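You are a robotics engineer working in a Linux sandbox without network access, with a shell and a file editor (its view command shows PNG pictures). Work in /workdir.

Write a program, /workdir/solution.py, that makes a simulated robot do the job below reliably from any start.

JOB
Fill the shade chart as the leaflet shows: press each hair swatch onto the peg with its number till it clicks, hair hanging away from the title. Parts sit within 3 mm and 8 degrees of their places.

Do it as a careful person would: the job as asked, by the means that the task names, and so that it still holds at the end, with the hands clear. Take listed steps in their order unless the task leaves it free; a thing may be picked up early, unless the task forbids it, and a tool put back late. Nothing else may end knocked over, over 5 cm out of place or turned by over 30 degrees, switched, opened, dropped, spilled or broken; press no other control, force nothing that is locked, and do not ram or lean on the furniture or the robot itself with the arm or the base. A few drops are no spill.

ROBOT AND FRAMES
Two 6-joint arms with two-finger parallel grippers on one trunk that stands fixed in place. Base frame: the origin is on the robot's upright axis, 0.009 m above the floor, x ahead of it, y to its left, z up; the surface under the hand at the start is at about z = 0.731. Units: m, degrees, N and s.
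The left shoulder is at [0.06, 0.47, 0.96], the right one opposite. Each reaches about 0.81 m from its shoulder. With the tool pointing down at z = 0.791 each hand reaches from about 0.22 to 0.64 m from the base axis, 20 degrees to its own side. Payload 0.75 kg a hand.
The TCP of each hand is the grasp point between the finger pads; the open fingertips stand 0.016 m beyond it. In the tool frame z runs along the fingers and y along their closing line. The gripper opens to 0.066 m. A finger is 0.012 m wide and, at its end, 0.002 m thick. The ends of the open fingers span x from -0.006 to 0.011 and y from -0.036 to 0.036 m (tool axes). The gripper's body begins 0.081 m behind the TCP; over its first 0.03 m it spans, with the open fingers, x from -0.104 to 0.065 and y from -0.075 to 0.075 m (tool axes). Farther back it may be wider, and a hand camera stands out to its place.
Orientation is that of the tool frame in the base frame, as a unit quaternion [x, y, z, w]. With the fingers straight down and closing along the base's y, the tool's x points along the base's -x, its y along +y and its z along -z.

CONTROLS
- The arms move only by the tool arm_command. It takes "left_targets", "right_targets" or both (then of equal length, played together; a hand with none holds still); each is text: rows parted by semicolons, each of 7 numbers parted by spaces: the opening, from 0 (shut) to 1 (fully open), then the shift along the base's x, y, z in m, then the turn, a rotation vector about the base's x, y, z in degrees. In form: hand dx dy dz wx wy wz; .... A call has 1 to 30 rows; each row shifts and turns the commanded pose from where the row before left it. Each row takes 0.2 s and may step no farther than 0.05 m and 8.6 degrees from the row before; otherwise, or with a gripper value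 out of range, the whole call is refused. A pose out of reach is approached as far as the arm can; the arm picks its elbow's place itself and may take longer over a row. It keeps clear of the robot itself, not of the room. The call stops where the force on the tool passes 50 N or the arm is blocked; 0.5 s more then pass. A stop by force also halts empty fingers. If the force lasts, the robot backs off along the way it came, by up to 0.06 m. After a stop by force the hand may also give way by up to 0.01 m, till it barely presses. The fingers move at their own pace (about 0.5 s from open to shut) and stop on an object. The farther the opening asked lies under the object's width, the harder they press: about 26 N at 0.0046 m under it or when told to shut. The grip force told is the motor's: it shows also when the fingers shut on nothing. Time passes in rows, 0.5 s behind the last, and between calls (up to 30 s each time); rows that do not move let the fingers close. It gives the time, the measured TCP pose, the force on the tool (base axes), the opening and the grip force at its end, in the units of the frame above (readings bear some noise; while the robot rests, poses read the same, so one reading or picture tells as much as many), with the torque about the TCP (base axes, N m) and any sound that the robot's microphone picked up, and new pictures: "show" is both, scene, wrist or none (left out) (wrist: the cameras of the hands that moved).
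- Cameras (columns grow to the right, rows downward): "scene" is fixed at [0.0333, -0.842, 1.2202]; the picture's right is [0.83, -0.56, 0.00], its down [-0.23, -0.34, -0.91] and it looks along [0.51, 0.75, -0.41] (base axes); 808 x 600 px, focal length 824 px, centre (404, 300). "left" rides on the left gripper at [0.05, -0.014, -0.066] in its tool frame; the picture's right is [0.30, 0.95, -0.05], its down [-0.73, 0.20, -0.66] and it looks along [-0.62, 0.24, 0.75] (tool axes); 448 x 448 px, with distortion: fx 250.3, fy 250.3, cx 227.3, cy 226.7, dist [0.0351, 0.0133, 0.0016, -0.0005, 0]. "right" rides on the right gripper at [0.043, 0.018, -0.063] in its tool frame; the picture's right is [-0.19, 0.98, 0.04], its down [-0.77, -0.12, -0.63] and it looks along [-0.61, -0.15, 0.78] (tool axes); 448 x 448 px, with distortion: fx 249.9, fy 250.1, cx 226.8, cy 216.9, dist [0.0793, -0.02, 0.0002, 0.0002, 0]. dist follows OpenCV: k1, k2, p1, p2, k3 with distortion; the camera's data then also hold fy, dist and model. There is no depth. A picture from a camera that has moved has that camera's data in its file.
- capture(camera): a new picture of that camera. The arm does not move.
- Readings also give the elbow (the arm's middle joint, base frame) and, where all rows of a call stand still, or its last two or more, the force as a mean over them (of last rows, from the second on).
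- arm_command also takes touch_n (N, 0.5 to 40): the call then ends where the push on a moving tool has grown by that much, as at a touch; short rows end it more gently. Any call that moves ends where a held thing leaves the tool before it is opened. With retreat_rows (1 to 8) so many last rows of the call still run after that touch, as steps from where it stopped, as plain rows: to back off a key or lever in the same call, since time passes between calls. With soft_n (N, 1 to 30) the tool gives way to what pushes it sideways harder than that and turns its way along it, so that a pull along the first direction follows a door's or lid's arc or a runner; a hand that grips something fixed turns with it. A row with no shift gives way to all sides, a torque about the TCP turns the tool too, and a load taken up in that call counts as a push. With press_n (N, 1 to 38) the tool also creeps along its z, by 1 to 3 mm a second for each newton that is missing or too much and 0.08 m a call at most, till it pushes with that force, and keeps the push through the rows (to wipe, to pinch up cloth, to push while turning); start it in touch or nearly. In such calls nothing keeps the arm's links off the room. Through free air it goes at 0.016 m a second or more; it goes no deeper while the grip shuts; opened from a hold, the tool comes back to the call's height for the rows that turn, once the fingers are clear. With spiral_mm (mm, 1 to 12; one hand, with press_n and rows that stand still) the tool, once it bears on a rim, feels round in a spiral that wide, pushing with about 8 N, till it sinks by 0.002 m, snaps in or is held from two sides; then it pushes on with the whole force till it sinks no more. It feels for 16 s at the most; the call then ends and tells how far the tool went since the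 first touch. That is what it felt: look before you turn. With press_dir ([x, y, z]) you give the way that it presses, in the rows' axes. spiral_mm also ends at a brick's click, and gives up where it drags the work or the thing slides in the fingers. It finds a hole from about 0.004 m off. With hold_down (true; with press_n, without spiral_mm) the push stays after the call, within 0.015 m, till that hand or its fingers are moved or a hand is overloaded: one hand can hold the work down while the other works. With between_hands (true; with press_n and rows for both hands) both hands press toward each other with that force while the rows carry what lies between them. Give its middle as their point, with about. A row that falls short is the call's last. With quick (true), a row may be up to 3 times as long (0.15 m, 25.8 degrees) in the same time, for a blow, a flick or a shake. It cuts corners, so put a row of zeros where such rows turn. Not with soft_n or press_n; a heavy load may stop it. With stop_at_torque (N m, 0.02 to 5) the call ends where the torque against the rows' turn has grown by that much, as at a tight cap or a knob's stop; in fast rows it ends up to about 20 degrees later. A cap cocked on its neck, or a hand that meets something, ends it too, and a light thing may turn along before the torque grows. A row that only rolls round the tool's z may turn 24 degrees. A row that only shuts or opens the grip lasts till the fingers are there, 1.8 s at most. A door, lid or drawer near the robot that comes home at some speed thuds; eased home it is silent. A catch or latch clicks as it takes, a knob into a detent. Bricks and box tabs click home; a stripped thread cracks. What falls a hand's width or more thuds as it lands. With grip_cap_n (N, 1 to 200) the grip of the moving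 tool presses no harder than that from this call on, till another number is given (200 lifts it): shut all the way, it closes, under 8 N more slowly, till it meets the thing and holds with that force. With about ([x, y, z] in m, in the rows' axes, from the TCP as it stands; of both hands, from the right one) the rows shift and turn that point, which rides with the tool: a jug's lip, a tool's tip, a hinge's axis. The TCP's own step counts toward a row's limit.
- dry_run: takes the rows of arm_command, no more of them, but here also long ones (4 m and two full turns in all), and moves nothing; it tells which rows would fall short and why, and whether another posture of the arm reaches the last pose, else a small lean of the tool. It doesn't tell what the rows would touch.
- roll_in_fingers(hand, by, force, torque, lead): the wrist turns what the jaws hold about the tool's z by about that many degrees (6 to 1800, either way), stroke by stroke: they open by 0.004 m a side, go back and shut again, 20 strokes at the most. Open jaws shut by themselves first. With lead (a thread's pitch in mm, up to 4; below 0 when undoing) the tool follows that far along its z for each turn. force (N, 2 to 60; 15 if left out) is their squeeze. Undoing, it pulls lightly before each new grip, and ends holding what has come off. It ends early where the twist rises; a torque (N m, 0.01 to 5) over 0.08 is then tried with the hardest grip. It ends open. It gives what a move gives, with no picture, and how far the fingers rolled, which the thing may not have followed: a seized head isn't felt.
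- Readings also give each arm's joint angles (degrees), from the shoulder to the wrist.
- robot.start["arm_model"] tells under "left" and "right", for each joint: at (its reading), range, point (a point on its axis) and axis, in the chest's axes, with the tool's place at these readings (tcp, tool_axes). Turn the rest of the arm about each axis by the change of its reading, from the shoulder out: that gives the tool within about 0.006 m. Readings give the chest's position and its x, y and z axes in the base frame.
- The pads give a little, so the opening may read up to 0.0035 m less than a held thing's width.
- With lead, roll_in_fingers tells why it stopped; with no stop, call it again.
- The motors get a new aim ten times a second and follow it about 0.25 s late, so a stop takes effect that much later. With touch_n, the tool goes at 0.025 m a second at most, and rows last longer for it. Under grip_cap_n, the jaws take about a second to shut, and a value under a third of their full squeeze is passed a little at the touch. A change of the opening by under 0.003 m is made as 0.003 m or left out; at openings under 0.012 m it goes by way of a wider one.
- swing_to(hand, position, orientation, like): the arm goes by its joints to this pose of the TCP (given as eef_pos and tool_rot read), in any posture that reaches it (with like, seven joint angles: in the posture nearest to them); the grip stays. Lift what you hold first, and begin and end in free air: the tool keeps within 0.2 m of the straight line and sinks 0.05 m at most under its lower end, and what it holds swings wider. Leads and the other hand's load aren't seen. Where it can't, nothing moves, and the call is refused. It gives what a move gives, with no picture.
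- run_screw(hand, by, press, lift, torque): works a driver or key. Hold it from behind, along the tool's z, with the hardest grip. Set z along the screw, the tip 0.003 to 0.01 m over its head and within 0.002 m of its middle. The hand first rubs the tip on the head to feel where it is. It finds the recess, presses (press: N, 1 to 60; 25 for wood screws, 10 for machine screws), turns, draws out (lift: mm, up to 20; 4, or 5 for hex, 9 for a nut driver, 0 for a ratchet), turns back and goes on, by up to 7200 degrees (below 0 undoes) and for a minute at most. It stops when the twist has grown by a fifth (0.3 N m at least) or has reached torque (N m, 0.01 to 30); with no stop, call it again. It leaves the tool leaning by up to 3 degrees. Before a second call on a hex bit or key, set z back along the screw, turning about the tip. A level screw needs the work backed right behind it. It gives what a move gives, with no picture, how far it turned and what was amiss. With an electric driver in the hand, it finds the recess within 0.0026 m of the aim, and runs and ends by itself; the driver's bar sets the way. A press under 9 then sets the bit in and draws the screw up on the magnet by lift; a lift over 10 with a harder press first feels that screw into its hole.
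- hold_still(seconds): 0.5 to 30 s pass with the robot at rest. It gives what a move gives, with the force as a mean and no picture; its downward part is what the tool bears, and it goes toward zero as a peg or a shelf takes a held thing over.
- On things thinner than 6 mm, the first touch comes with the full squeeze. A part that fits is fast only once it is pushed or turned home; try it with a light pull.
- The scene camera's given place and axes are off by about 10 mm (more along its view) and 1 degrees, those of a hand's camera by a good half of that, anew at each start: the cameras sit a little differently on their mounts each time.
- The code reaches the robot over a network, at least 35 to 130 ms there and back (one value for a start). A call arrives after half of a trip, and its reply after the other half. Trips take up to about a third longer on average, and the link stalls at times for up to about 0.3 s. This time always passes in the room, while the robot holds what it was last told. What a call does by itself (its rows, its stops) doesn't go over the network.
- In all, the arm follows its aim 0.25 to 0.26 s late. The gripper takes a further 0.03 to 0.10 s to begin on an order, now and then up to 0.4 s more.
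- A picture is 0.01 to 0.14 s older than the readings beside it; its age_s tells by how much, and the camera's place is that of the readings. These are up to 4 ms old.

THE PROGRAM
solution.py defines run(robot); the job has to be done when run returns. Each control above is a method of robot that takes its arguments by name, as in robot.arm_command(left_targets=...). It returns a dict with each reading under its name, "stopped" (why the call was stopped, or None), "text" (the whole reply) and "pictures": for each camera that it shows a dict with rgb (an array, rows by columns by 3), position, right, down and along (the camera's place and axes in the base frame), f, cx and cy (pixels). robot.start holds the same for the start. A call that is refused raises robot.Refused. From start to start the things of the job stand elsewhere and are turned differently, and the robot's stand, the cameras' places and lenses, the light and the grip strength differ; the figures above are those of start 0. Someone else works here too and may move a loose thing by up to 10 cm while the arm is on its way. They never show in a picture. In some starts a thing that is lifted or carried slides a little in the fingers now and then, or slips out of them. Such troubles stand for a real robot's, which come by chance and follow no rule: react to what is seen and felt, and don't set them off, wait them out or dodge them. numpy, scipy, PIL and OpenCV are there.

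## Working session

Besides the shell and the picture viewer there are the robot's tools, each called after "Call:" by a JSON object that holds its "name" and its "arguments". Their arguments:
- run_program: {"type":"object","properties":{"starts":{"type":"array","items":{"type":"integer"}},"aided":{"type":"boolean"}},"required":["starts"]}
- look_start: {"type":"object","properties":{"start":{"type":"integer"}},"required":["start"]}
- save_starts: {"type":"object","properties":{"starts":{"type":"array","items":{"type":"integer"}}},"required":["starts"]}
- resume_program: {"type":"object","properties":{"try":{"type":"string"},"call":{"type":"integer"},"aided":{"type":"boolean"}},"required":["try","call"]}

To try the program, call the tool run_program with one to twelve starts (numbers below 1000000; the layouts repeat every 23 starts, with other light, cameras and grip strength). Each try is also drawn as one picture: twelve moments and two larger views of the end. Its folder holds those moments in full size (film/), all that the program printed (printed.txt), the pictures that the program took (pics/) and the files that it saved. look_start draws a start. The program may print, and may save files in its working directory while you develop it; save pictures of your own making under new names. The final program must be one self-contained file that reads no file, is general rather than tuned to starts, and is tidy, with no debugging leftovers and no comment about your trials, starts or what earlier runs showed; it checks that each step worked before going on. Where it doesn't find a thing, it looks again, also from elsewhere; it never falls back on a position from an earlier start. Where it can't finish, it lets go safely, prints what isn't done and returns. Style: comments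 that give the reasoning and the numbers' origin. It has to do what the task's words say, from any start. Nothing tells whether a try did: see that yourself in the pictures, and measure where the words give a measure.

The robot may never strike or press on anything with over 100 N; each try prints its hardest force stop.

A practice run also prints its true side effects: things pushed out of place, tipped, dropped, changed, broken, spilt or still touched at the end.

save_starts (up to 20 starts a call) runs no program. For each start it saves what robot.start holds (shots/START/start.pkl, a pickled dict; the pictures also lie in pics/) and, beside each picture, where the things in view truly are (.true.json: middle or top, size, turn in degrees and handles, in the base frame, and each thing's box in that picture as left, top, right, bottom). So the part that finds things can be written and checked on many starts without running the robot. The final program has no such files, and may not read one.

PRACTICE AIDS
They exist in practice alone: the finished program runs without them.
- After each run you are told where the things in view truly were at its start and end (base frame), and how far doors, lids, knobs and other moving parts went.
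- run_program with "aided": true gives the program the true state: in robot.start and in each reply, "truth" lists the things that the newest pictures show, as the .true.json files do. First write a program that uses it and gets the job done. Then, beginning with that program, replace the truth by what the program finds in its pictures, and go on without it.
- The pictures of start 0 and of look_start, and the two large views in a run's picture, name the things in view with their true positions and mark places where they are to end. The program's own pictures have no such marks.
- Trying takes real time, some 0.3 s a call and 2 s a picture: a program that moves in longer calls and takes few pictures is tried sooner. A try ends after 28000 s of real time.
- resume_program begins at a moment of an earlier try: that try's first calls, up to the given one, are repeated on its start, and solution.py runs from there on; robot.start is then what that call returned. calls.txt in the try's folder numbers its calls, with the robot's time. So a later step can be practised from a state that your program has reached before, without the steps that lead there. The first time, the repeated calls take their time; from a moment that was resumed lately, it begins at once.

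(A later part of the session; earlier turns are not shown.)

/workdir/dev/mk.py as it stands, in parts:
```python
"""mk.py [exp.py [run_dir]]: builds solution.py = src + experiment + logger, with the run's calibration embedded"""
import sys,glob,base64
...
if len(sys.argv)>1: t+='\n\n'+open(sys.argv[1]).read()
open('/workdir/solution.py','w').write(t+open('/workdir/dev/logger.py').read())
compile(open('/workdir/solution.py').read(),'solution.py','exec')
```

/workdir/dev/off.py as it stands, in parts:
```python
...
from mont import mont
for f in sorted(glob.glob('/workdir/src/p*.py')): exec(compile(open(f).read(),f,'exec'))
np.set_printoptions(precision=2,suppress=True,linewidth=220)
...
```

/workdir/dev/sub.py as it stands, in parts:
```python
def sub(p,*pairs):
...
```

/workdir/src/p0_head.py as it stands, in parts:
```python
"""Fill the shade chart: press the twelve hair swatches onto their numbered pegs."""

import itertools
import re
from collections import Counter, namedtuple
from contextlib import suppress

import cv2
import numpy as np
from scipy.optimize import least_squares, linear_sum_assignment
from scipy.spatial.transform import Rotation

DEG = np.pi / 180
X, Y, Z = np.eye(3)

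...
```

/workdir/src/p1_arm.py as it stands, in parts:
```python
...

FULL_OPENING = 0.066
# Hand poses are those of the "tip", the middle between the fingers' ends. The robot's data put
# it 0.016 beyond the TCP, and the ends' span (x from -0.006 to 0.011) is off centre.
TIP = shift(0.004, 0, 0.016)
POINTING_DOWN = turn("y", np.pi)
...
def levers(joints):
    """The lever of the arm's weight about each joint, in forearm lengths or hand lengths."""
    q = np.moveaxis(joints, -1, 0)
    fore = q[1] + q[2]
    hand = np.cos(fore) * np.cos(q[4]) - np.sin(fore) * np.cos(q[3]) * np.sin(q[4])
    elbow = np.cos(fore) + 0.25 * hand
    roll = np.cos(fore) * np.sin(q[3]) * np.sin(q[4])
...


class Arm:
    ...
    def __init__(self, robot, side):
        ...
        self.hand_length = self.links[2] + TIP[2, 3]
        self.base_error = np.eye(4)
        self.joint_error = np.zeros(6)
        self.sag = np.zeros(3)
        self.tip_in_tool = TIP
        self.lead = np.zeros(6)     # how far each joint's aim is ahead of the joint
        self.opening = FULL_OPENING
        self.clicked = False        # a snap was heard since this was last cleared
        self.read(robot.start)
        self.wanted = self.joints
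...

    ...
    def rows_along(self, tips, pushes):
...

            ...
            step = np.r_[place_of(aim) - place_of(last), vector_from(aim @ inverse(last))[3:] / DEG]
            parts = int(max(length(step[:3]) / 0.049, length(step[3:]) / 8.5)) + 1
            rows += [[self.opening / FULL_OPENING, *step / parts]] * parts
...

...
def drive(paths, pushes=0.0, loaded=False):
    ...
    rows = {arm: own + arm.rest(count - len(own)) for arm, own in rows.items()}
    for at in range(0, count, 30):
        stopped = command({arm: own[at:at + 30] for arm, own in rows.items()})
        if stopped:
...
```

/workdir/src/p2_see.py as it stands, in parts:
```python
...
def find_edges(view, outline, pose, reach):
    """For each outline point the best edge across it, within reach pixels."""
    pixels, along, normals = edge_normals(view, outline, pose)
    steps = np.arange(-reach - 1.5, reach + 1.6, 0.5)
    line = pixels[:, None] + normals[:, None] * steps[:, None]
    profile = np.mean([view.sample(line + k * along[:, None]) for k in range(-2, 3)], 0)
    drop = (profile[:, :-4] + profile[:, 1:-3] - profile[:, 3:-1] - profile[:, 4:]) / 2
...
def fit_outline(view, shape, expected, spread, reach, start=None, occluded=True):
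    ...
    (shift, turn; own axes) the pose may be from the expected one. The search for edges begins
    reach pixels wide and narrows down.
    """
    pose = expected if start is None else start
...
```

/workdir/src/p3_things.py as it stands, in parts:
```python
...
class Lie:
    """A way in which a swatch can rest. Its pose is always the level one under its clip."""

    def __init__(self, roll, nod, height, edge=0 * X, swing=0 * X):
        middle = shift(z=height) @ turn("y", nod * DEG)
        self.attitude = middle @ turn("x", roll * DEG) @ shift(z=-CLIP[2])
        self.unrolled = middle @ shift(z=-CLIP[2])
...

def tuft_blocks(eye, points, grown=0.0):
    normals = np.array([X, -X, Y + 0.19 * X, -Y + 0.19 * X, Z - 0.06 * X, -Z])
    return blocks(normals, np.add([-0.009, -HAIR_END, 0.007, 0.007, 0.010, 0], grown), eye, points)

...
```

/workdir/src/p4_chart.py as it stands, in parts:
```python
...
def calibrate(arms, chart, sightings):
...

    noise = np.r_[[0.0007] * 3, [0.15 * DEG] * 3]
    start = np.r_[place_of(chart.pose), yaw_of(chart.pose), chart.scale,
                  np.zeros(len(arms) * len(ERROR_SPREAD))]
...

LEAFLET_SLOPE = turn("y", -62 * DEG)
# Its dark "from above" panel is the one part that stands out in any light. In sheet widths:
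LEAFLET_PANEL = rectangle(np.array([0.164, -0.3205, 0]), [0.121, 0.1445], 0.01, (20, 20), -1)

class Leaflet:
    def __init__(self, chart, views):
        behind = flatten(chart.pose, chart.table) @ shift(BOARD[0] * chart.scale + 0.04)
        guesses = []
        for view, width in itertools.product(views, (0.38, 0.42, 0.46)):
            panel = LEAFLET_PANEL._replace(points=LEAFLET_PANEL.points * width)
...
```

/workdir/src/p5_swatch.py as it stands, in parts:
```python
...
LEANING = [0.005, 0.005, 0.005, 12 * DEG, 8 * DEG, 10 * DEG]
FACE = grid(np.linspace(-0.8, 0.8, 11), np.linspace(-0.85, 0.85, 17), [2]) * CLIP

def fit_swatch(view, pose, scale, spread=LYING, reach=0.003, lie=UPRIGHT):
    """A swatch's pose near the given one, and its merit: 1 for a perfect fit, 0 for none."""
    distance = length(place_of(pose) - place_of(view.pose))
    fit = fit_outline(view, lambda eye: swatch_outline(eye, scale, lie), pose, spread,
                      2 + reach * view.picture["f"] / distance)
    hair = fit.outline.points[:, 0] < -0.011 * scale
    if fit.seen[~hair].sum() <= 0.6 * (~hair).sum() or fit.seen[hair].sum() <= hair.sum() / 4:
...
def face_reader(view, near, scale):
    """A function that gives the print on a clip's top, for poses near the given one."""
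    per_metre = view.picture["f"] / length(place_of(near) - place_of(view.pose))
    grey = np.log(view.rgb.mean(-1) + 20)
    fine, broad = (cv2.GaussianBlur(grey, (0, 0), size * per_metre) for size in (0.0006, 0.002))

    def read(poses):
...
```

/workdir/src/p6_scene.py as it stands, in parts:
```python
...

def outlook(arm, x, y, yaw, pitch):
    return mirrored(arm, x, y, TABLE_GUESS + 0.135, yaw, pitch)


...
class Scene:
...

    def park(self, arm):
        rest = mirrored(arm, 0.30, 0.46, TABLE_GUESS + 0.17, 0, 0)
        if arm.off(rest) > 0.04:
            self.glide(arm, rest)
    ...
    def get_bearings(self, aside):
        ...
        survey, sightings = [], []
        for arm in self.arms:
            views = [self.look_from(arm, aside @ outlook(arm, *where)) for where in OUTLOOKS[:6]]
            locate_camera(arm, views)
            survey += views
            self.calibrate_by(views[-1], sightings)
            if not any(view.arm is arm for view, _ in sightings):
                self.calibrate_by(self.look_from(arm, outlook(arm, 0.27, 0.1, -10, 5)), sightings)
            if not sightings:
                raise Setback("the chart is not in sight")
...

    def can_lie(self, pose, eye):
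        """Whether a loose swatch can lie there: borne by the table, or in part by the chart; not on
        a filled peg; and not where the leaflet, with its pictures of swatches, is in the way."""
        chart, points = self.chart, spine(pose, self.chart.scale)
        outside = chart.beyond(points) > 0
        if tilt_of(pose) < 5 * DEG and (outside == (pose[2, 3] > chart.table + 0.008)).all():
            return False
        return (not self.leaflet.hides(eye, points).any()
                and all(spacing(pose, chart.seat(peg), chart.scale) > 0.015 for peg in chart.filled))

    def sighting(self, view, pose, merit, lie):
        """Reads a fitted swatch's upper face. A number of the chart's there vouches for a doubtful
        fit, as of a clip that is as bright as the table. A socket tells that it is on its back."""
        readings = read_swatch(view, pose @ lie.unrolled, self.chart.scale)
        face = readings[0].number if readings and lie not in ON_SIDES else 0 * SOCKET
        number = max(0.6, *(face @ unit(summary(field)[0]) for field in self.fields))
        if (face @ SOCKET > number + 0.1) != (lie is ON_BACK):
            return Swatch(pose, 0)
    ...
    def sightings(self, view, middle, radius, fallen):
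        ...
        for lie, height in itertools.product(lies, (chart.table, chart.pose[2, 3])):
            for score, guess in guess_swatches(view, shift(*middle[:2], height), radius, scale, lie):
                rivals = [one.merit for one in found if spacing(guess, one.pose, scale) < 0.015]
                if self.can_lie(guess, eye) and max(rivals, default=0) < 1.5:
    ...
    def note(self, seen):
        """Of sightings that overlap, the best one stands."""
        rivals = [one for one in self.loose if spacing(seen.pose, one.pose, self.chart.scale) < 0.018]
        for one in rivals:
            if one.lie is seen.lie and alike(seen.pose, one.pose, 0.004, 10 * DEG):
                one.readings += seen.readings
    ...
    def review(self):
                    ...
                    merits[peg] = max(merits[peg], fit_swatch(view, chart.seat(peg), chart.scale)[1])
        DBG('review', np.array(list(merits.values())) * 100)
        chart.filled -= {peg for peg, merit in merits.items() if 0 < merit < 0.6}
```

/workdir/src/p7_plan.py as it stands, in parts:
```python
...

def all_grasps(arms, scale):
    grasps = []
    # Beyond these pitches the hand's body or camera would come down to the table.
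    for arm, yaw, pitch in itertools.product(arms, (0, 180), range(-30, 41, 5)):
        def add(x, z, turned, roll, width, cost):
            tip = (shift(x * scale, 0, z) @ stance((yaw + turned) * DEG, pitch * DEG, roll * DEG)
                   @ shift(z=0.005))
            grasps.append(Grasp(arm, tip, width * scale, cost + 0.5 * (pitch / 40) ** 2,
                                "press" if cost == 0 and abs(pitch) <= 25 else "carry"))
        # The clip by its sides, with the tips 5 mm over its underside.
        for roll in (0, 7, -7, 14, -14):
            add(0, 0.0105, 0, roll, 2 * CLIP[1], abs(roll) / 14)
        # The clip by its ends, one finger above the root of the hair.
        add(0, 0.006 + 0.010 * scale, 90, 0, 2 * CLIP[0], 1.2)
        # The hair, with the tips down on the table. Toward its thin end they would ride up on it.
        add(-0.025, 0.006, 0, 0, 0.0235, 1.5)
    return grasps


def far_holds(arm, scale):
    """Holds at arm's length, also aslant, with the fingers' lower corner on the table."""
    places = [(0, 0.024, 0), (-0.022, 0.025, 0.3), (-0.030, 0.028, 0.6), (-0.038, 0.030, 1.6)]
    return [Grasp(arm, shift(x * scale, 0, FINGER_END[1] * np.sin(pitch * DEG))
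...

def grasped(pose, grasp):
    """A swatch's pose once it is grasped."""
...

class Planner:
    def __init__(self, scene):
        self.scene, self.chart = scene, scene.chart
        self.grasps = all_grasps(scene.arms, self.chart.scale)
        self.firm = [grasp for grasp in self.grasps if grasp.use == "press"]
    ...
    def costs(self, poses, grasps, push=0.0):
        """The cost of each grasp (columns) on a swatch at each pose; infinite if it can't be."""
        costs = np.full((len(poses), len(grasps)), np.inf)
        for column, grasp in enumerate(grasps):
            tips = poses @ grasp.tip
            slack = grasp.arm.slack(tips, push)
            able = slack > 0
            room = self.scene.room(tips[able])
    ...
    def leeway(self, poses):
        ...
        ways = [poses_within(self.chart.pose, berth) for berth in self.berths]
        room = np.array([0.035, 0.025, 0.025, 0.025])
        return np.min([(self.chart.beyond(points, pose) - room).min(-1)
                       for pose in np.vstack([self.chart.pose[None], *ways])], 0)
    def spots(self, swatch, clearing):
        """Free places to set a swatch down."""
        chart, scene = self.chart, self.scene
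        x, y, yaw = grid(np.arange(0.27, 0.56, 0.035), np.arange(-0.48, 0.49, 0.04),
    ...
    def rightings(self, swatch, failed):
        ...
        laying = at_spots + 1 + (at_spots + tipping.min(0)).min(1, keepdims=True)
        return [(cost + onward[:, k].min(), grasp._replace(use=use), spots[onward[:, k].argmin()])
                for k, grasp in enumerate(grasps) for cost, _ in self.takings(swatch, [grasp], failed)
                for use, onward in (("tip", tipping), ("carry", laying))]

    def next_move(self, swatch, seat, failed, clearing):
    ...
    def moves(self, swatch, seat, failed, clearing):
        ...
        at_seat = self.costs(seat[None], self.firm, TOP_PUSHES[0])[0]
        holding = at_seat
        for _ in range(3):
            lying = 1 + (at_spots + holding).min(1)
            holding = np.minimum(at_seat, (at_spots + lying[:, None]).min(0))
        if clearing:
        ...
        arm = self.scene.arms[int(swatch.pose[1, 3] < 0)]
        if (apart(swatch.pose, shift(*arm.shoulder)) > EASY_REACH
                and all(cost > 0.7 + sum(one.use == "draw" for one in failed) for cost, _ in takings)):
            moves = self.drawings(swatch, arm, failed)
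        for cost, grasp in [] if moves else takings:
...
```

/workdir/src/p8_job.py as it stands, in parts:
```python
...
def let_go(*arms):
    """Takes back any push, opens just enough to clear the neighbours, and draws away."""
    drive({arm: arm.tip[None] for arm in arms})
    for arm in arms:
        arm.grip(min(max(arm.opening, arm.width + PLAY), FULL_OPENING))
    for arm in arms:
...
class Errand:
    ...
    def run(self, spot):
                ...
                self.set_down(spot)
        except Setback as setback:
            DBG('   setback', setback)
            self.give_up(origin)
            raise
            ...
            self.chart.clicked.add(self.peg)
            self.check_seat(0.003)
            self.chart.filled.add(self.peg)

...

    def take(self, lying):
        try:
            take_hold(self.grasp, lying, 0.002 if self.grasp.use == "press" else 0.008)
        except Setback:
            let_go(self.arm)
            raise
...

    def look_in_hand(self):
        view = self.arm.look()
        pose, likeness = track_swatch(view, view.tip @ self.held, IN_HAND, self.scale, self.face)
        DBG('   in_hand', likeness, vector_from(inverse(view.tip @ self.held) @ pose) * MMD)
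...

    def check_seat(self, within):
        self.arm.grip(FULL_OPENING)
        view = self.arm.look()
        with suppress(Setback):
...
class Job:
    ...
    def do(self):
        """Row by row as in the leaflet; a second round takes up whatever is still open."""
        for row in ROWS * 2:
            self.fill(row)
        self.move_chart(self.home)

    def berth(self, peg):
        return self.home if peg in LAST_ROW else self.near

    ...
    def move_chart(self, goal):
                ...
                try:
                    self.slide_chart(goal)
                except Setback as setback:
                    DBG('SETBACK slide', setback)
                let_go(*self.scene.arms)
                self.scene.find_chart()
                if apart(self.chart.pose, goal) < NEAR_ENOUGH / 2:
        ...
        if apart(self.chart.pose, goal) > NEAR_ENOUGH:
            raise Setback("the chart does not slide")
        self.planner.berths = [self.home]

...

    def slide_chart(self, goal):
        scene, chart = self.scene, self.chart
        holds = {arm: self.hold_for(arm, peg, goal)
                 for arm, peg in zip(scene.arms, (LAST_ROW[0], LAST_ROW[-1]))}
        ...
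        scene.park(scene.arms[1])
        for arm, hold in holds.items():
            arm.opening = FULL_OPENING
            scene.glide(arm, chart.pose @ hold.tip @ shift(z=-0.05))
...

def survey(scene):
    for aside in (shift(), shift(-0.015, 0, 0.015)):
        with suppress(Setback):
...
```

```bash
cd /workdir && python3 - <<'E'
exec(open('/workdir/dev/sub.py').read())
sub('p0_head.py','''"""Fill the shade chart: press the twelve hair swatches onto their numbered pegs."""
''','''"""Fill the shade chart: press the twelve hair swatches onto their numbered pegs.

1. Both hands look round. The arms' readings are millimetres and degrees off, while a clip needs
   about a millimetre, so the chart's print first serves as a target to calibrate them.
2. Swatches and pegs are paired by their printed numbers and their colours, as they are seen.
3. The chart is drawn within reach and filled row by row from the title down, as the leaflet
   shows. Before the last row it is slid back to its place.
4. Each swatch is looked at closely, taken, seen in the fingers together with the chart, pressed
   till its click is heard, and then seen on its peg.

A step that fails raises a Setback: the hand lets go, the swatch is sought anew, and the next move
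is planned from what is seen then. Units are m, N and radians; tables of poses are in degrees.
"""
''')
sub('p1_arm.py','''FULL_OPENING = 0.066
''','''FULL_OPENING = 0.066
# arm_command's limits, the first two less a margin for rounding: m and degrees a row, rows a call.
ROW_SHIFT, ROW_TURN, CALL_ROWS = 0.049, 8.5, 30
''',
'int(max(length(step[:3]) / 0.049, length(step[3:]) / 8.5)) + 1','int(max(length(step[:3]) / ROW_SHIFT, length(step[3:]) / ROW_TURN)) + 1',
'''    for at in range(0, count, 30):
        stopped = command({arm: own[at:at + 30] for arm, own in rows.items()})''','''    for at in range(0, count, CALL_ROWS):
        stopped = command({arm: own[at:at + CALL_ROWS] for arm, own in rows.items()})''',
'''    """The lever of the arm's weight about each joint, in forearm lengths or hand lengths."""
''','''    """The lever of the arm's weight about each joint, in forearm lengths or hand lengths.

    The shares of upper arm (1.6) and hand (0.25) are rough: calibration scales the result.
    """
''',
'''        self.base_error = np.eye(4)
''','''        self.base_error = np.eye(4)     # this and the next three are found by calibrate
''',
'''        self.lead = np.zeros(6)     # how far each joint's aim is ahead of the joint
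''','''        self.lead = np.zeros(6)         # how far each joint's aim is ahead of the joint
''',
'''        self.clicked = False        # a snap was heard since this was last cleared
''','''        self.clicked = False            # a snap was heard since this was last cleared
''',
'''        for _ in range(3):
            if not within < apart(self.tip, goal) < 0.005:
''','''        # Up to 5 mm, that leans the hand by no more than about a degree.
        for _ in range(3):
            if not within < apart(self.tip, goal) < 0.005:
''')
sub('p2_see.py','''    """For each outline point the best edge across it, within reach pixels."""
''','''    """For each outline point the best edge across it, within reach pixels.

    The picture is sampled in half pixels across the outline, and averaged over five along it.
    """
''',
'''    reach pixels wide and narrows down.
''','''    reach pixels wide and narrows down. An edge counts as found within a good pixel, its blur.
''')
sub('p3_things.py','''    """A way in which a swatch can rest. Its pose is always the level one under its clip."""
''','''    """A way in which a swatch can rest. Its pose is always the level one under its clip.

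    It is rolled and nodded (degrees) about the clip's middle, which is at this height.
    """
''',
'''def tuft_blocks(eye, points, grown=0.0):
''','''def tuft_blocks(eye, points, grown=0.0):
    """The tuft is taken as a wedge that flares and thins like its cross-sections."""
''')
sub('p4_chart.py','''    noise = np.r_[[0.0007] * 3, [0.15 * DEG] * 3]
''','''    noise = np.r_[[0.0007] * 3, [0.15 * DEG] * 3]       # two thirds of a pixel at 0.25 m
''',
'''class Leaflet:
    def __init__(self, chart, views):
''','''class Leaflet:
    """The middle of the sheet's foot, and its size; it is about 0.42 m wide."""

    def __init__(self, chart, views):
''',
'''LEAFLET_SLOPE = turn("y", -62 * DEG)
''','''LEAFLET_SLOPE = turn("y", -62 * DEG)        # measured from pictures, like the kit
''')
sub('p5_swatch.py','''FACE = grid(''','''# Points on a clip's top, inside its bevel.
FACE = grid(''',
'''    """A swatch's pose near the given one, and its merit: 1 for a perfect fit, 0 for none."""
''','''    """A swatch's pose near the given one, and its merit: 1 for a perfect fit, 0 for none.

    The clip's sharp edges count about twice as much as the ragged ones of the hair.
    """
''',
'''    """A function that gives the print on a clip's top, for poses near the given one."""
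''','''    """A function that gives the print on a clip's top, for poses near the given one.

    It keeps detail from 0.6 to 2 mm, the size of the strokes, and drops grain and shading.
    """
''')
sub('p6_scene.py',('    def can_lie(self','    def sighting('),'''    def can_lie(self, pose, eye):
        """Whether a loose swatch can lie there: borne by the table, or in part by the chart; not
        on a filled peg; and not where the leaflet, with its pictures of swatches, is in the way."""
        chart, scale = self.chart, self.chart.scale
        points = spine(pose, scale)
        outside, raised = chart.beyond(points) > 0, pose[2, 3] > chart.table + BOARD[2]
        if tilt_of(pose) < 5 * DEG and (outside == raised).all():
            return False
        return (not self.leaflet.hides(eye, points).any()
                and all(spacing(pose, chart.seat(peg), scale) > 0.015 for peg in chart.filled))

''',
'''fit, as of a clip that is as bright as the table. A socket tells that it is on its back."""
''','''fit, as of a clip that is as bright as the table. A socket tells that it is on its back.

        Any dark blot has a likeness of up to 0.6 with either, so only what is beyond that counts.
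        """
''',
'''            for score, guess in guess_swatches(view, shift(*middle[:2], height), radius, scale, lie):
''','''            plane = shift(*middle[:2], height)
            for score, guess in guess_swatches(view, plane, radius, scale, lie):
''',
'''        rivals = [one for one in self.loose if spacing(seen.pose, one.pose, self.chart.scale) < 0.018]
''','''        rivals = [one for one in self.loose
                  if spacing(seen.pose, one.pose, self.chart.scale) < 2 * CLIP[0]]
''',
('''        for arm in self.arms:
            view = self.look_from(arm, outlook(arm, max(''',"        DBG('review'"),'''        for arm in self.arms:
            tip = outlook(arm, max(chart.pose[0, 3] - 0.11, 0.27), 0.14, -15, 0)
            with suppress(Setback):
                view = self.look_from(arm, tip)
                self.see_chart(view)
                for peg, merit in merits.items():
                    merits[peg] = max(merit, fit_swatch(view, chart.seat(peg), chart.scale)[1])
''',
'''    def park(self, arm):
''','''    def park(self, arm):
        """Takes a hand up and out to its own side, clear of the work and of the other hand."""
''',
'''def outlook(arm, x, y, yaw, pitch):
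''','''def outlook(arm, x, y, yaw, pitch):
    """At this height a clip is some 25 pixels wide, which is just enough to read its number."""
''')
sub('p7_plan.py',('''    places = [(0, 0.024, 0)''','def grasped'),'''    # Along the swatch, from the clip to the hair's end: where, how wide there, and the cost.
    places = [(0, 0.024, 0), (-0.022, 0.025, 0.3), (-0.030, 0.028, 0.6), (-0.038, 0.030, 1.6)]
    return [Grasp(arm, shift(x * scale, 0, FINGER_END[1] * np.sin(pitch * DEG))
                  @ stance((yaw + turned) * DEG, pitch * DEG), width * scale / np.cos(turned * DEG),
                  cost + (turned / 30) ** 2 + pitch / 45, "draw")
            for (x, width, cost), yaw, turned, pitch
            in itertools.product(places, (0, 180), range(-30, 31, 10), range(10, 46, 5))]


''',
('def all_grasps','def far_holds'),'''def all_grasps(arms, scale):
    """The grasps to lift an upright swatch with. Only a square one on the clip can press it."""
    # Of the pads' middle, 5 mm behind the tip: x, z, yaw, roll; then the width and the cost.
    # The clip by its sides, with the tips 5 mm over its underside.
    holds = [(0, 0.0105, 0, roll, 2 * CLIP[1], abs(roll) / 14) for roll in (0, 7, -7, 14, -14)]
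    # The clip by its ends, one finger above the root of the hair.
    holds.append((0, 0.006 + 0.010 * scale, 90, 0, 2 * CLIP[0], 1.2))
    # The hair, with the tips down on the table. Toward its thin end they would ride up on it.
    holds.append((-0.025, 0.006, 0, 0, 0.0235, 1.5))
    # Beyond these pitches the hand's body or camera would come down to the table.
    pitches = range(-30, 41, 5)
    return [Grasp(arm, shift(x * scale, 0, z)
                  @ stance((yaw + turned) * DEG, pitch * DEG, roll * DEG) @ shift(z=0.005),
                  width * scale, cost + 0.5 * (pitch / 40) ** 2,
                  "press" if cost == 0 and abs(pitch) <= 25 else "carry")
            for arm, yaw, pitch, (x, z, turned, roll, width, cost)
            in itertools.product(arms, (0, 180), pitches, holds)]


''',
'''class Planner:
''','''class Planner:
    """Chooses grasps, and places to set swatches down, by their costs."""

''',
'''        """The cost of each grasp (columns) on a swatch at each pose; infinite if it can't be."""
''','''        """The cost of each grasp (columns) on a swatch at each pose; infinite if it can't be.

        Half of a grasp's own cost falls at each end of a move. A wound-up wrist, a joint near its
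        end and a hand near the leaflet each add less than another move would.
        """
''',
'''        room = np.array([0.035, 0.025, 0.025, 0.025])
''','''        room = np.array([0.035, 0.025, 0.025, 0.025])   # at the clip, a finger's worth more
''',
'''        """Free places to set a swatch down."""
''','''        """Free places to set a swatch down, on the part of the table that the outlooks cover."""
''',
'''        return [(cost + onward[:, k].min(), grasp._replace(use=use), spots[onward[:, k].argmin()])
                for k, grasp in enumerate(grasps) for cost, _ in self.takings(swatch, [grasp], failed)
''','''        return [(cost + onward[:, k].min(), grasp._replace(use=use), spots[onward[:, k].argmin()])
                for k, grasp in enumerate(grasps)
                for cost, _ in self.takings(swatch, [grasp], failed)
''',
'''        holding = at_seat
''','''        # Back from the seat: the cost to go while held by each grasp, and while lying at each spot.
        holding = at_seat
''',
'''        if (apart(swatch.pose, shift(*arm.shoulder)) > EASY_REACH
                and all(cost > 0.7 + sum(one.use == "draw" for one in failed) for cost, _ in takings)):
''','''        awkward = 0.7 + sum(one.use == "draw" for one in failed)
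        if (apart(swatch.pose, shift(*arm.shoulder)) > EASY_REACH
                and all(cost > awkward for cost, _ in takings)):
''')
sub('p8_job.py','''    drive({arm: arm.tip[None] for arm in arms})
    for arm in arms:
        arm.grip(min(''','''    with suppress(Setback):     # the fingers are to open even if this is cut short
        drive({arm: arm.tip[None] for arm in arms})
    for arm in arms:
        arm.grip(min(''',
'''    def take(self, lying):
''','''    def take(self, lying):
        """A clip held square reads its width to 2 mm; hair gives, and a slant hold reads wider."""
''',
'''    def look_in_hand(self):
''','''    def look_in_hand(self):
        """Sees how the swatch sits in the fingers. Found rightly, its face is about 0.9 alike."""
''',
'''    def check_seat(self, within):
''','''    def check_seat(self, within):
        """Looks whether the swatch sits within this distance, and the task's 8 degrees."""
''',
'''            self.check_seat(0.003)
''','''            self.check_seat(0.003)          # the task's tolerance
''',
'''        for row in ROWS * 2:
            self.fill(row)
        self.move_chart(self.home)
''','''        try:
            for row in ROWS * 2:
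                self.fill(row)
        finally:
            self.move_chart(self.home)
''',
'''            raise Setback("the chart does not slide")
''','''            whither = "back to its place" if goal is self.home else "within reach"
            raise Setback(f"the chart could not be slid {whither}")
''',
'''    def slide_chart(self, goal):
''','''    def slide_chart(self, goal):
        """Slides the chart with both hands, so that it can't turn; checks the hold every 0.06 m."""
''',
'''def survey(scene):
''','''def survey(scene):
    """Up to three attempts at getting the bearings, each from somewhat other places."""
''')
E
cat > dev/final.py <<'E'
"""builds the final solution.py: the sources without their logging lines"""
import glob,re
t=''.join(open(f).read() for f in sorted(glob.glob('/workdir/src/p*.py')))
def once(a,b):
    global t
    assert t.count(a)==1,a
    t=t.replace(a,b)
once('''                try:
                    self.slide_chart(goal)
                except Setback as setback:
                    DBG('SETBACK slide', setback)
''','''                with suppress(Setback):     # the look that follows tells how far it has got
                    self.slide_chart(goal)
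''')
once('''        except Setback as setback:
            DBG('   setback', setback)
''','''        except Setback:
''')
once('''            for arm, hold in holds.items():
                DBG('   slid\'''','''                DBG('   slid\'''')
t=''.join(l for l in t.splitlines(True) if not l.strip().startswith('DBG('))
assert not re.search('DBG|MMD|_LOG',t)
compile(t,'solution.py','exec')
open('/workdir/solution.py','w').write(t)
for i,l in enumerate(t.split('\n')):
    if len(l)>100: print('LONG',i+1,l)
print(t.count('\n'),'lines')
E
python3 dev/final.py; python3 -m pyflakes solution.py 2>&1 | head; cat dev/pl1.py | head -30; timeout 550 python3 dev/pl1.py 0 | tail -15
```

```text
1987 lines
python3.13: No module named pyflakes
exec(open('/workdir/dev/off.py').read())
LAY=pickle.load(open('/workdir/dev/lay.pkl','rb'))
def gs(g):
    y,n,r=Rotation.from_matrix((g.tip@POINTING_DOWN)[:3,:3]).as_euler('ZYX')/DEG
    return '%s(%d,%d%s%s)'%(g.arm.side[0].upper(),abs(round(y)),round(-n),',r%d'%round(r) if abs(r)>1 else '',(',hair%d' if g.use!='draw' else ',DRAW%d')%(g.tip[0,3]*1000) if g.tip[0,3]<-.02 else '')
for s in STARTS[int(sys.argv[1])::2]:
    st,T=LAY[s];r=FakeRobot();r.start=st;S=Scene(r);ch=S.chart
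    c=[t for t in T if t['name']=='shade chart'][0];l=[t for t in T if t['name']=='chart leaflet'][0]
    ch.scale=sc=c['size'][0]/.32;tz=c['foot_top_z'][0];ch.pose=home=level(*c['centre'][:2],tz+.016*sc,(c['yaw']+90)*DEG)
    S.leaflet=lf=Leaflet.__new__(Leaflet);lf.pose=level(*l['centre'][:2],tz,(l['yaw']+90)*DEG)@shift(-l['size'][1]/2);lf.half_width=l['size'][0]/2
    SW=[Swatch(level(*t['centre'][:2],tz,(t['yaw']+90)*DEG)@shift(.024*sc),1) for t in T if t['name']=='hair swatch'];S.loose=list(SW)
    P=Planner(S);work=shift(.375-home[0,3])@home;P.berths=[work];out=[];n=0;t0=time.time()
    for k,w in enumerate(SW):
        if P.leeway(w.pose)<0:
            g,spot=P.next_move(w,ch.seat(k,work if k<8 else home),[],True);w.pose=spot;out.append('clear%d:%s'%(k,gs(g)));n+=1
    ch.pose=work;P.berths=[home]
    for k,w in enumerate(SW):
        if k==8: ch.pose=shift(-.015)@home;P.berths=[]
        o='%d:'%k
        for i in range(6):
            try: g,spot=P.next_move(w,ch.seat(k),[],False);assert g
            except Setback: o+='FAIL';break
            o+=gs(g)+('!%.1f'%P.crowding(w,g) if P.crowding(w,g) else '');n+=1
            if spot is None: break
            w.pose=spot;o+='^' if spot[2,3]>tz+.005 else '>'
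        S.loose.remove(w);ch.filled.add(k);out.append(o)
    print(s,n,'%.0fs'%(time.time()-t0),*out,flush=True)
1 15 11s 0:L(0,0) 1:R(0,-5)^L(0,0) 2:L(0,20) 3:R(0,5) 4:R(0,-5)^L(0,0) 5:L(180,0) 6:R(180,25)>R(0,10) 7:R(180,0) 8:L(0,0) 9:L(180,5) 10:L(0,10) 11:R(0,25)
3 19 13s clear1:R(180,0) clear5:R(0,0) 0:R(0,0)^L(0,5) 1:R(0,0)^L(0,15) 2:L(0,25)^R(0,5) 3:R(0,0) 4:L(0,20) 5:R(0,10) 6:L(0,15) 7:L(180,15)^R(0,0) 8:R(0,20)>L(0,0) 9:L(0,10) 10:L(0,25) 11:R(0,0)
5 17 13s clear0:L(180,-5) clear6:L(0,0) 0:L(0,0) 1:L(0,20) 2:R(180,-20) 3:R(0,5) 4:L(180,25) 5:L(0,0) 6:L(0,5) 7:R(0,10) 8:R(0,20)>L(0,0) 9:R(0,0)>L(0,5) 10:R(180,-15) 11:L(0,-5)>R(0,5)
7 17 11s clear0:R(0,5) 0:R(0,0)^L(0,0) 1:L(180,-5) 2:R(180,-15) 3:L(0,0)^R(0,0) 4:L(0,20) 5:R(0,0)^L(0,0) 6:L(180,0) 7:R(180,0) 8:L(0,0) 9:L(0,0) 10:R(180,-10) 11:R(0,-15,r-7)>R(0,0)
9 17 13s 0:L(180,-5) 1:L(180,5) 2:R(0,20) 3:L(0,0)^R(0,5) 4:R(0,-5)^L(0,0) 5:L(0,0) 6:R(180,-5) 7:R(0,15) 8:R(0,0)>L(0,0) 9:L(0,0) 10:R(180,15)>R(180,-15) 11:L(0,15)>R(0,0)
11 26 18s clear3:L(0,5) clear9:L(180,-5) 0:R(180,15)^L(0,0) 1:R(10,45,DRAW-30)>R(0,30)^L(0,0) 2:R(10,35,DRAW-22)>R(0,20)^L(0,10) 3:L(0,0)^R(0,10) 4:R(0,-5)^L(0,0) 5:R(0,0)^L(0,0) 6:L(180,0) 7:L(0,0)^R(0,0) 8:R(0,5)>L(0,0) 9:L(180,-5) 10:L(180,10)>L(180,-10) 11:L(0,0)>R(0,10)
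```

```bash
cd /workdir && python3 dev/mk.py
```

```text
(no output)
```

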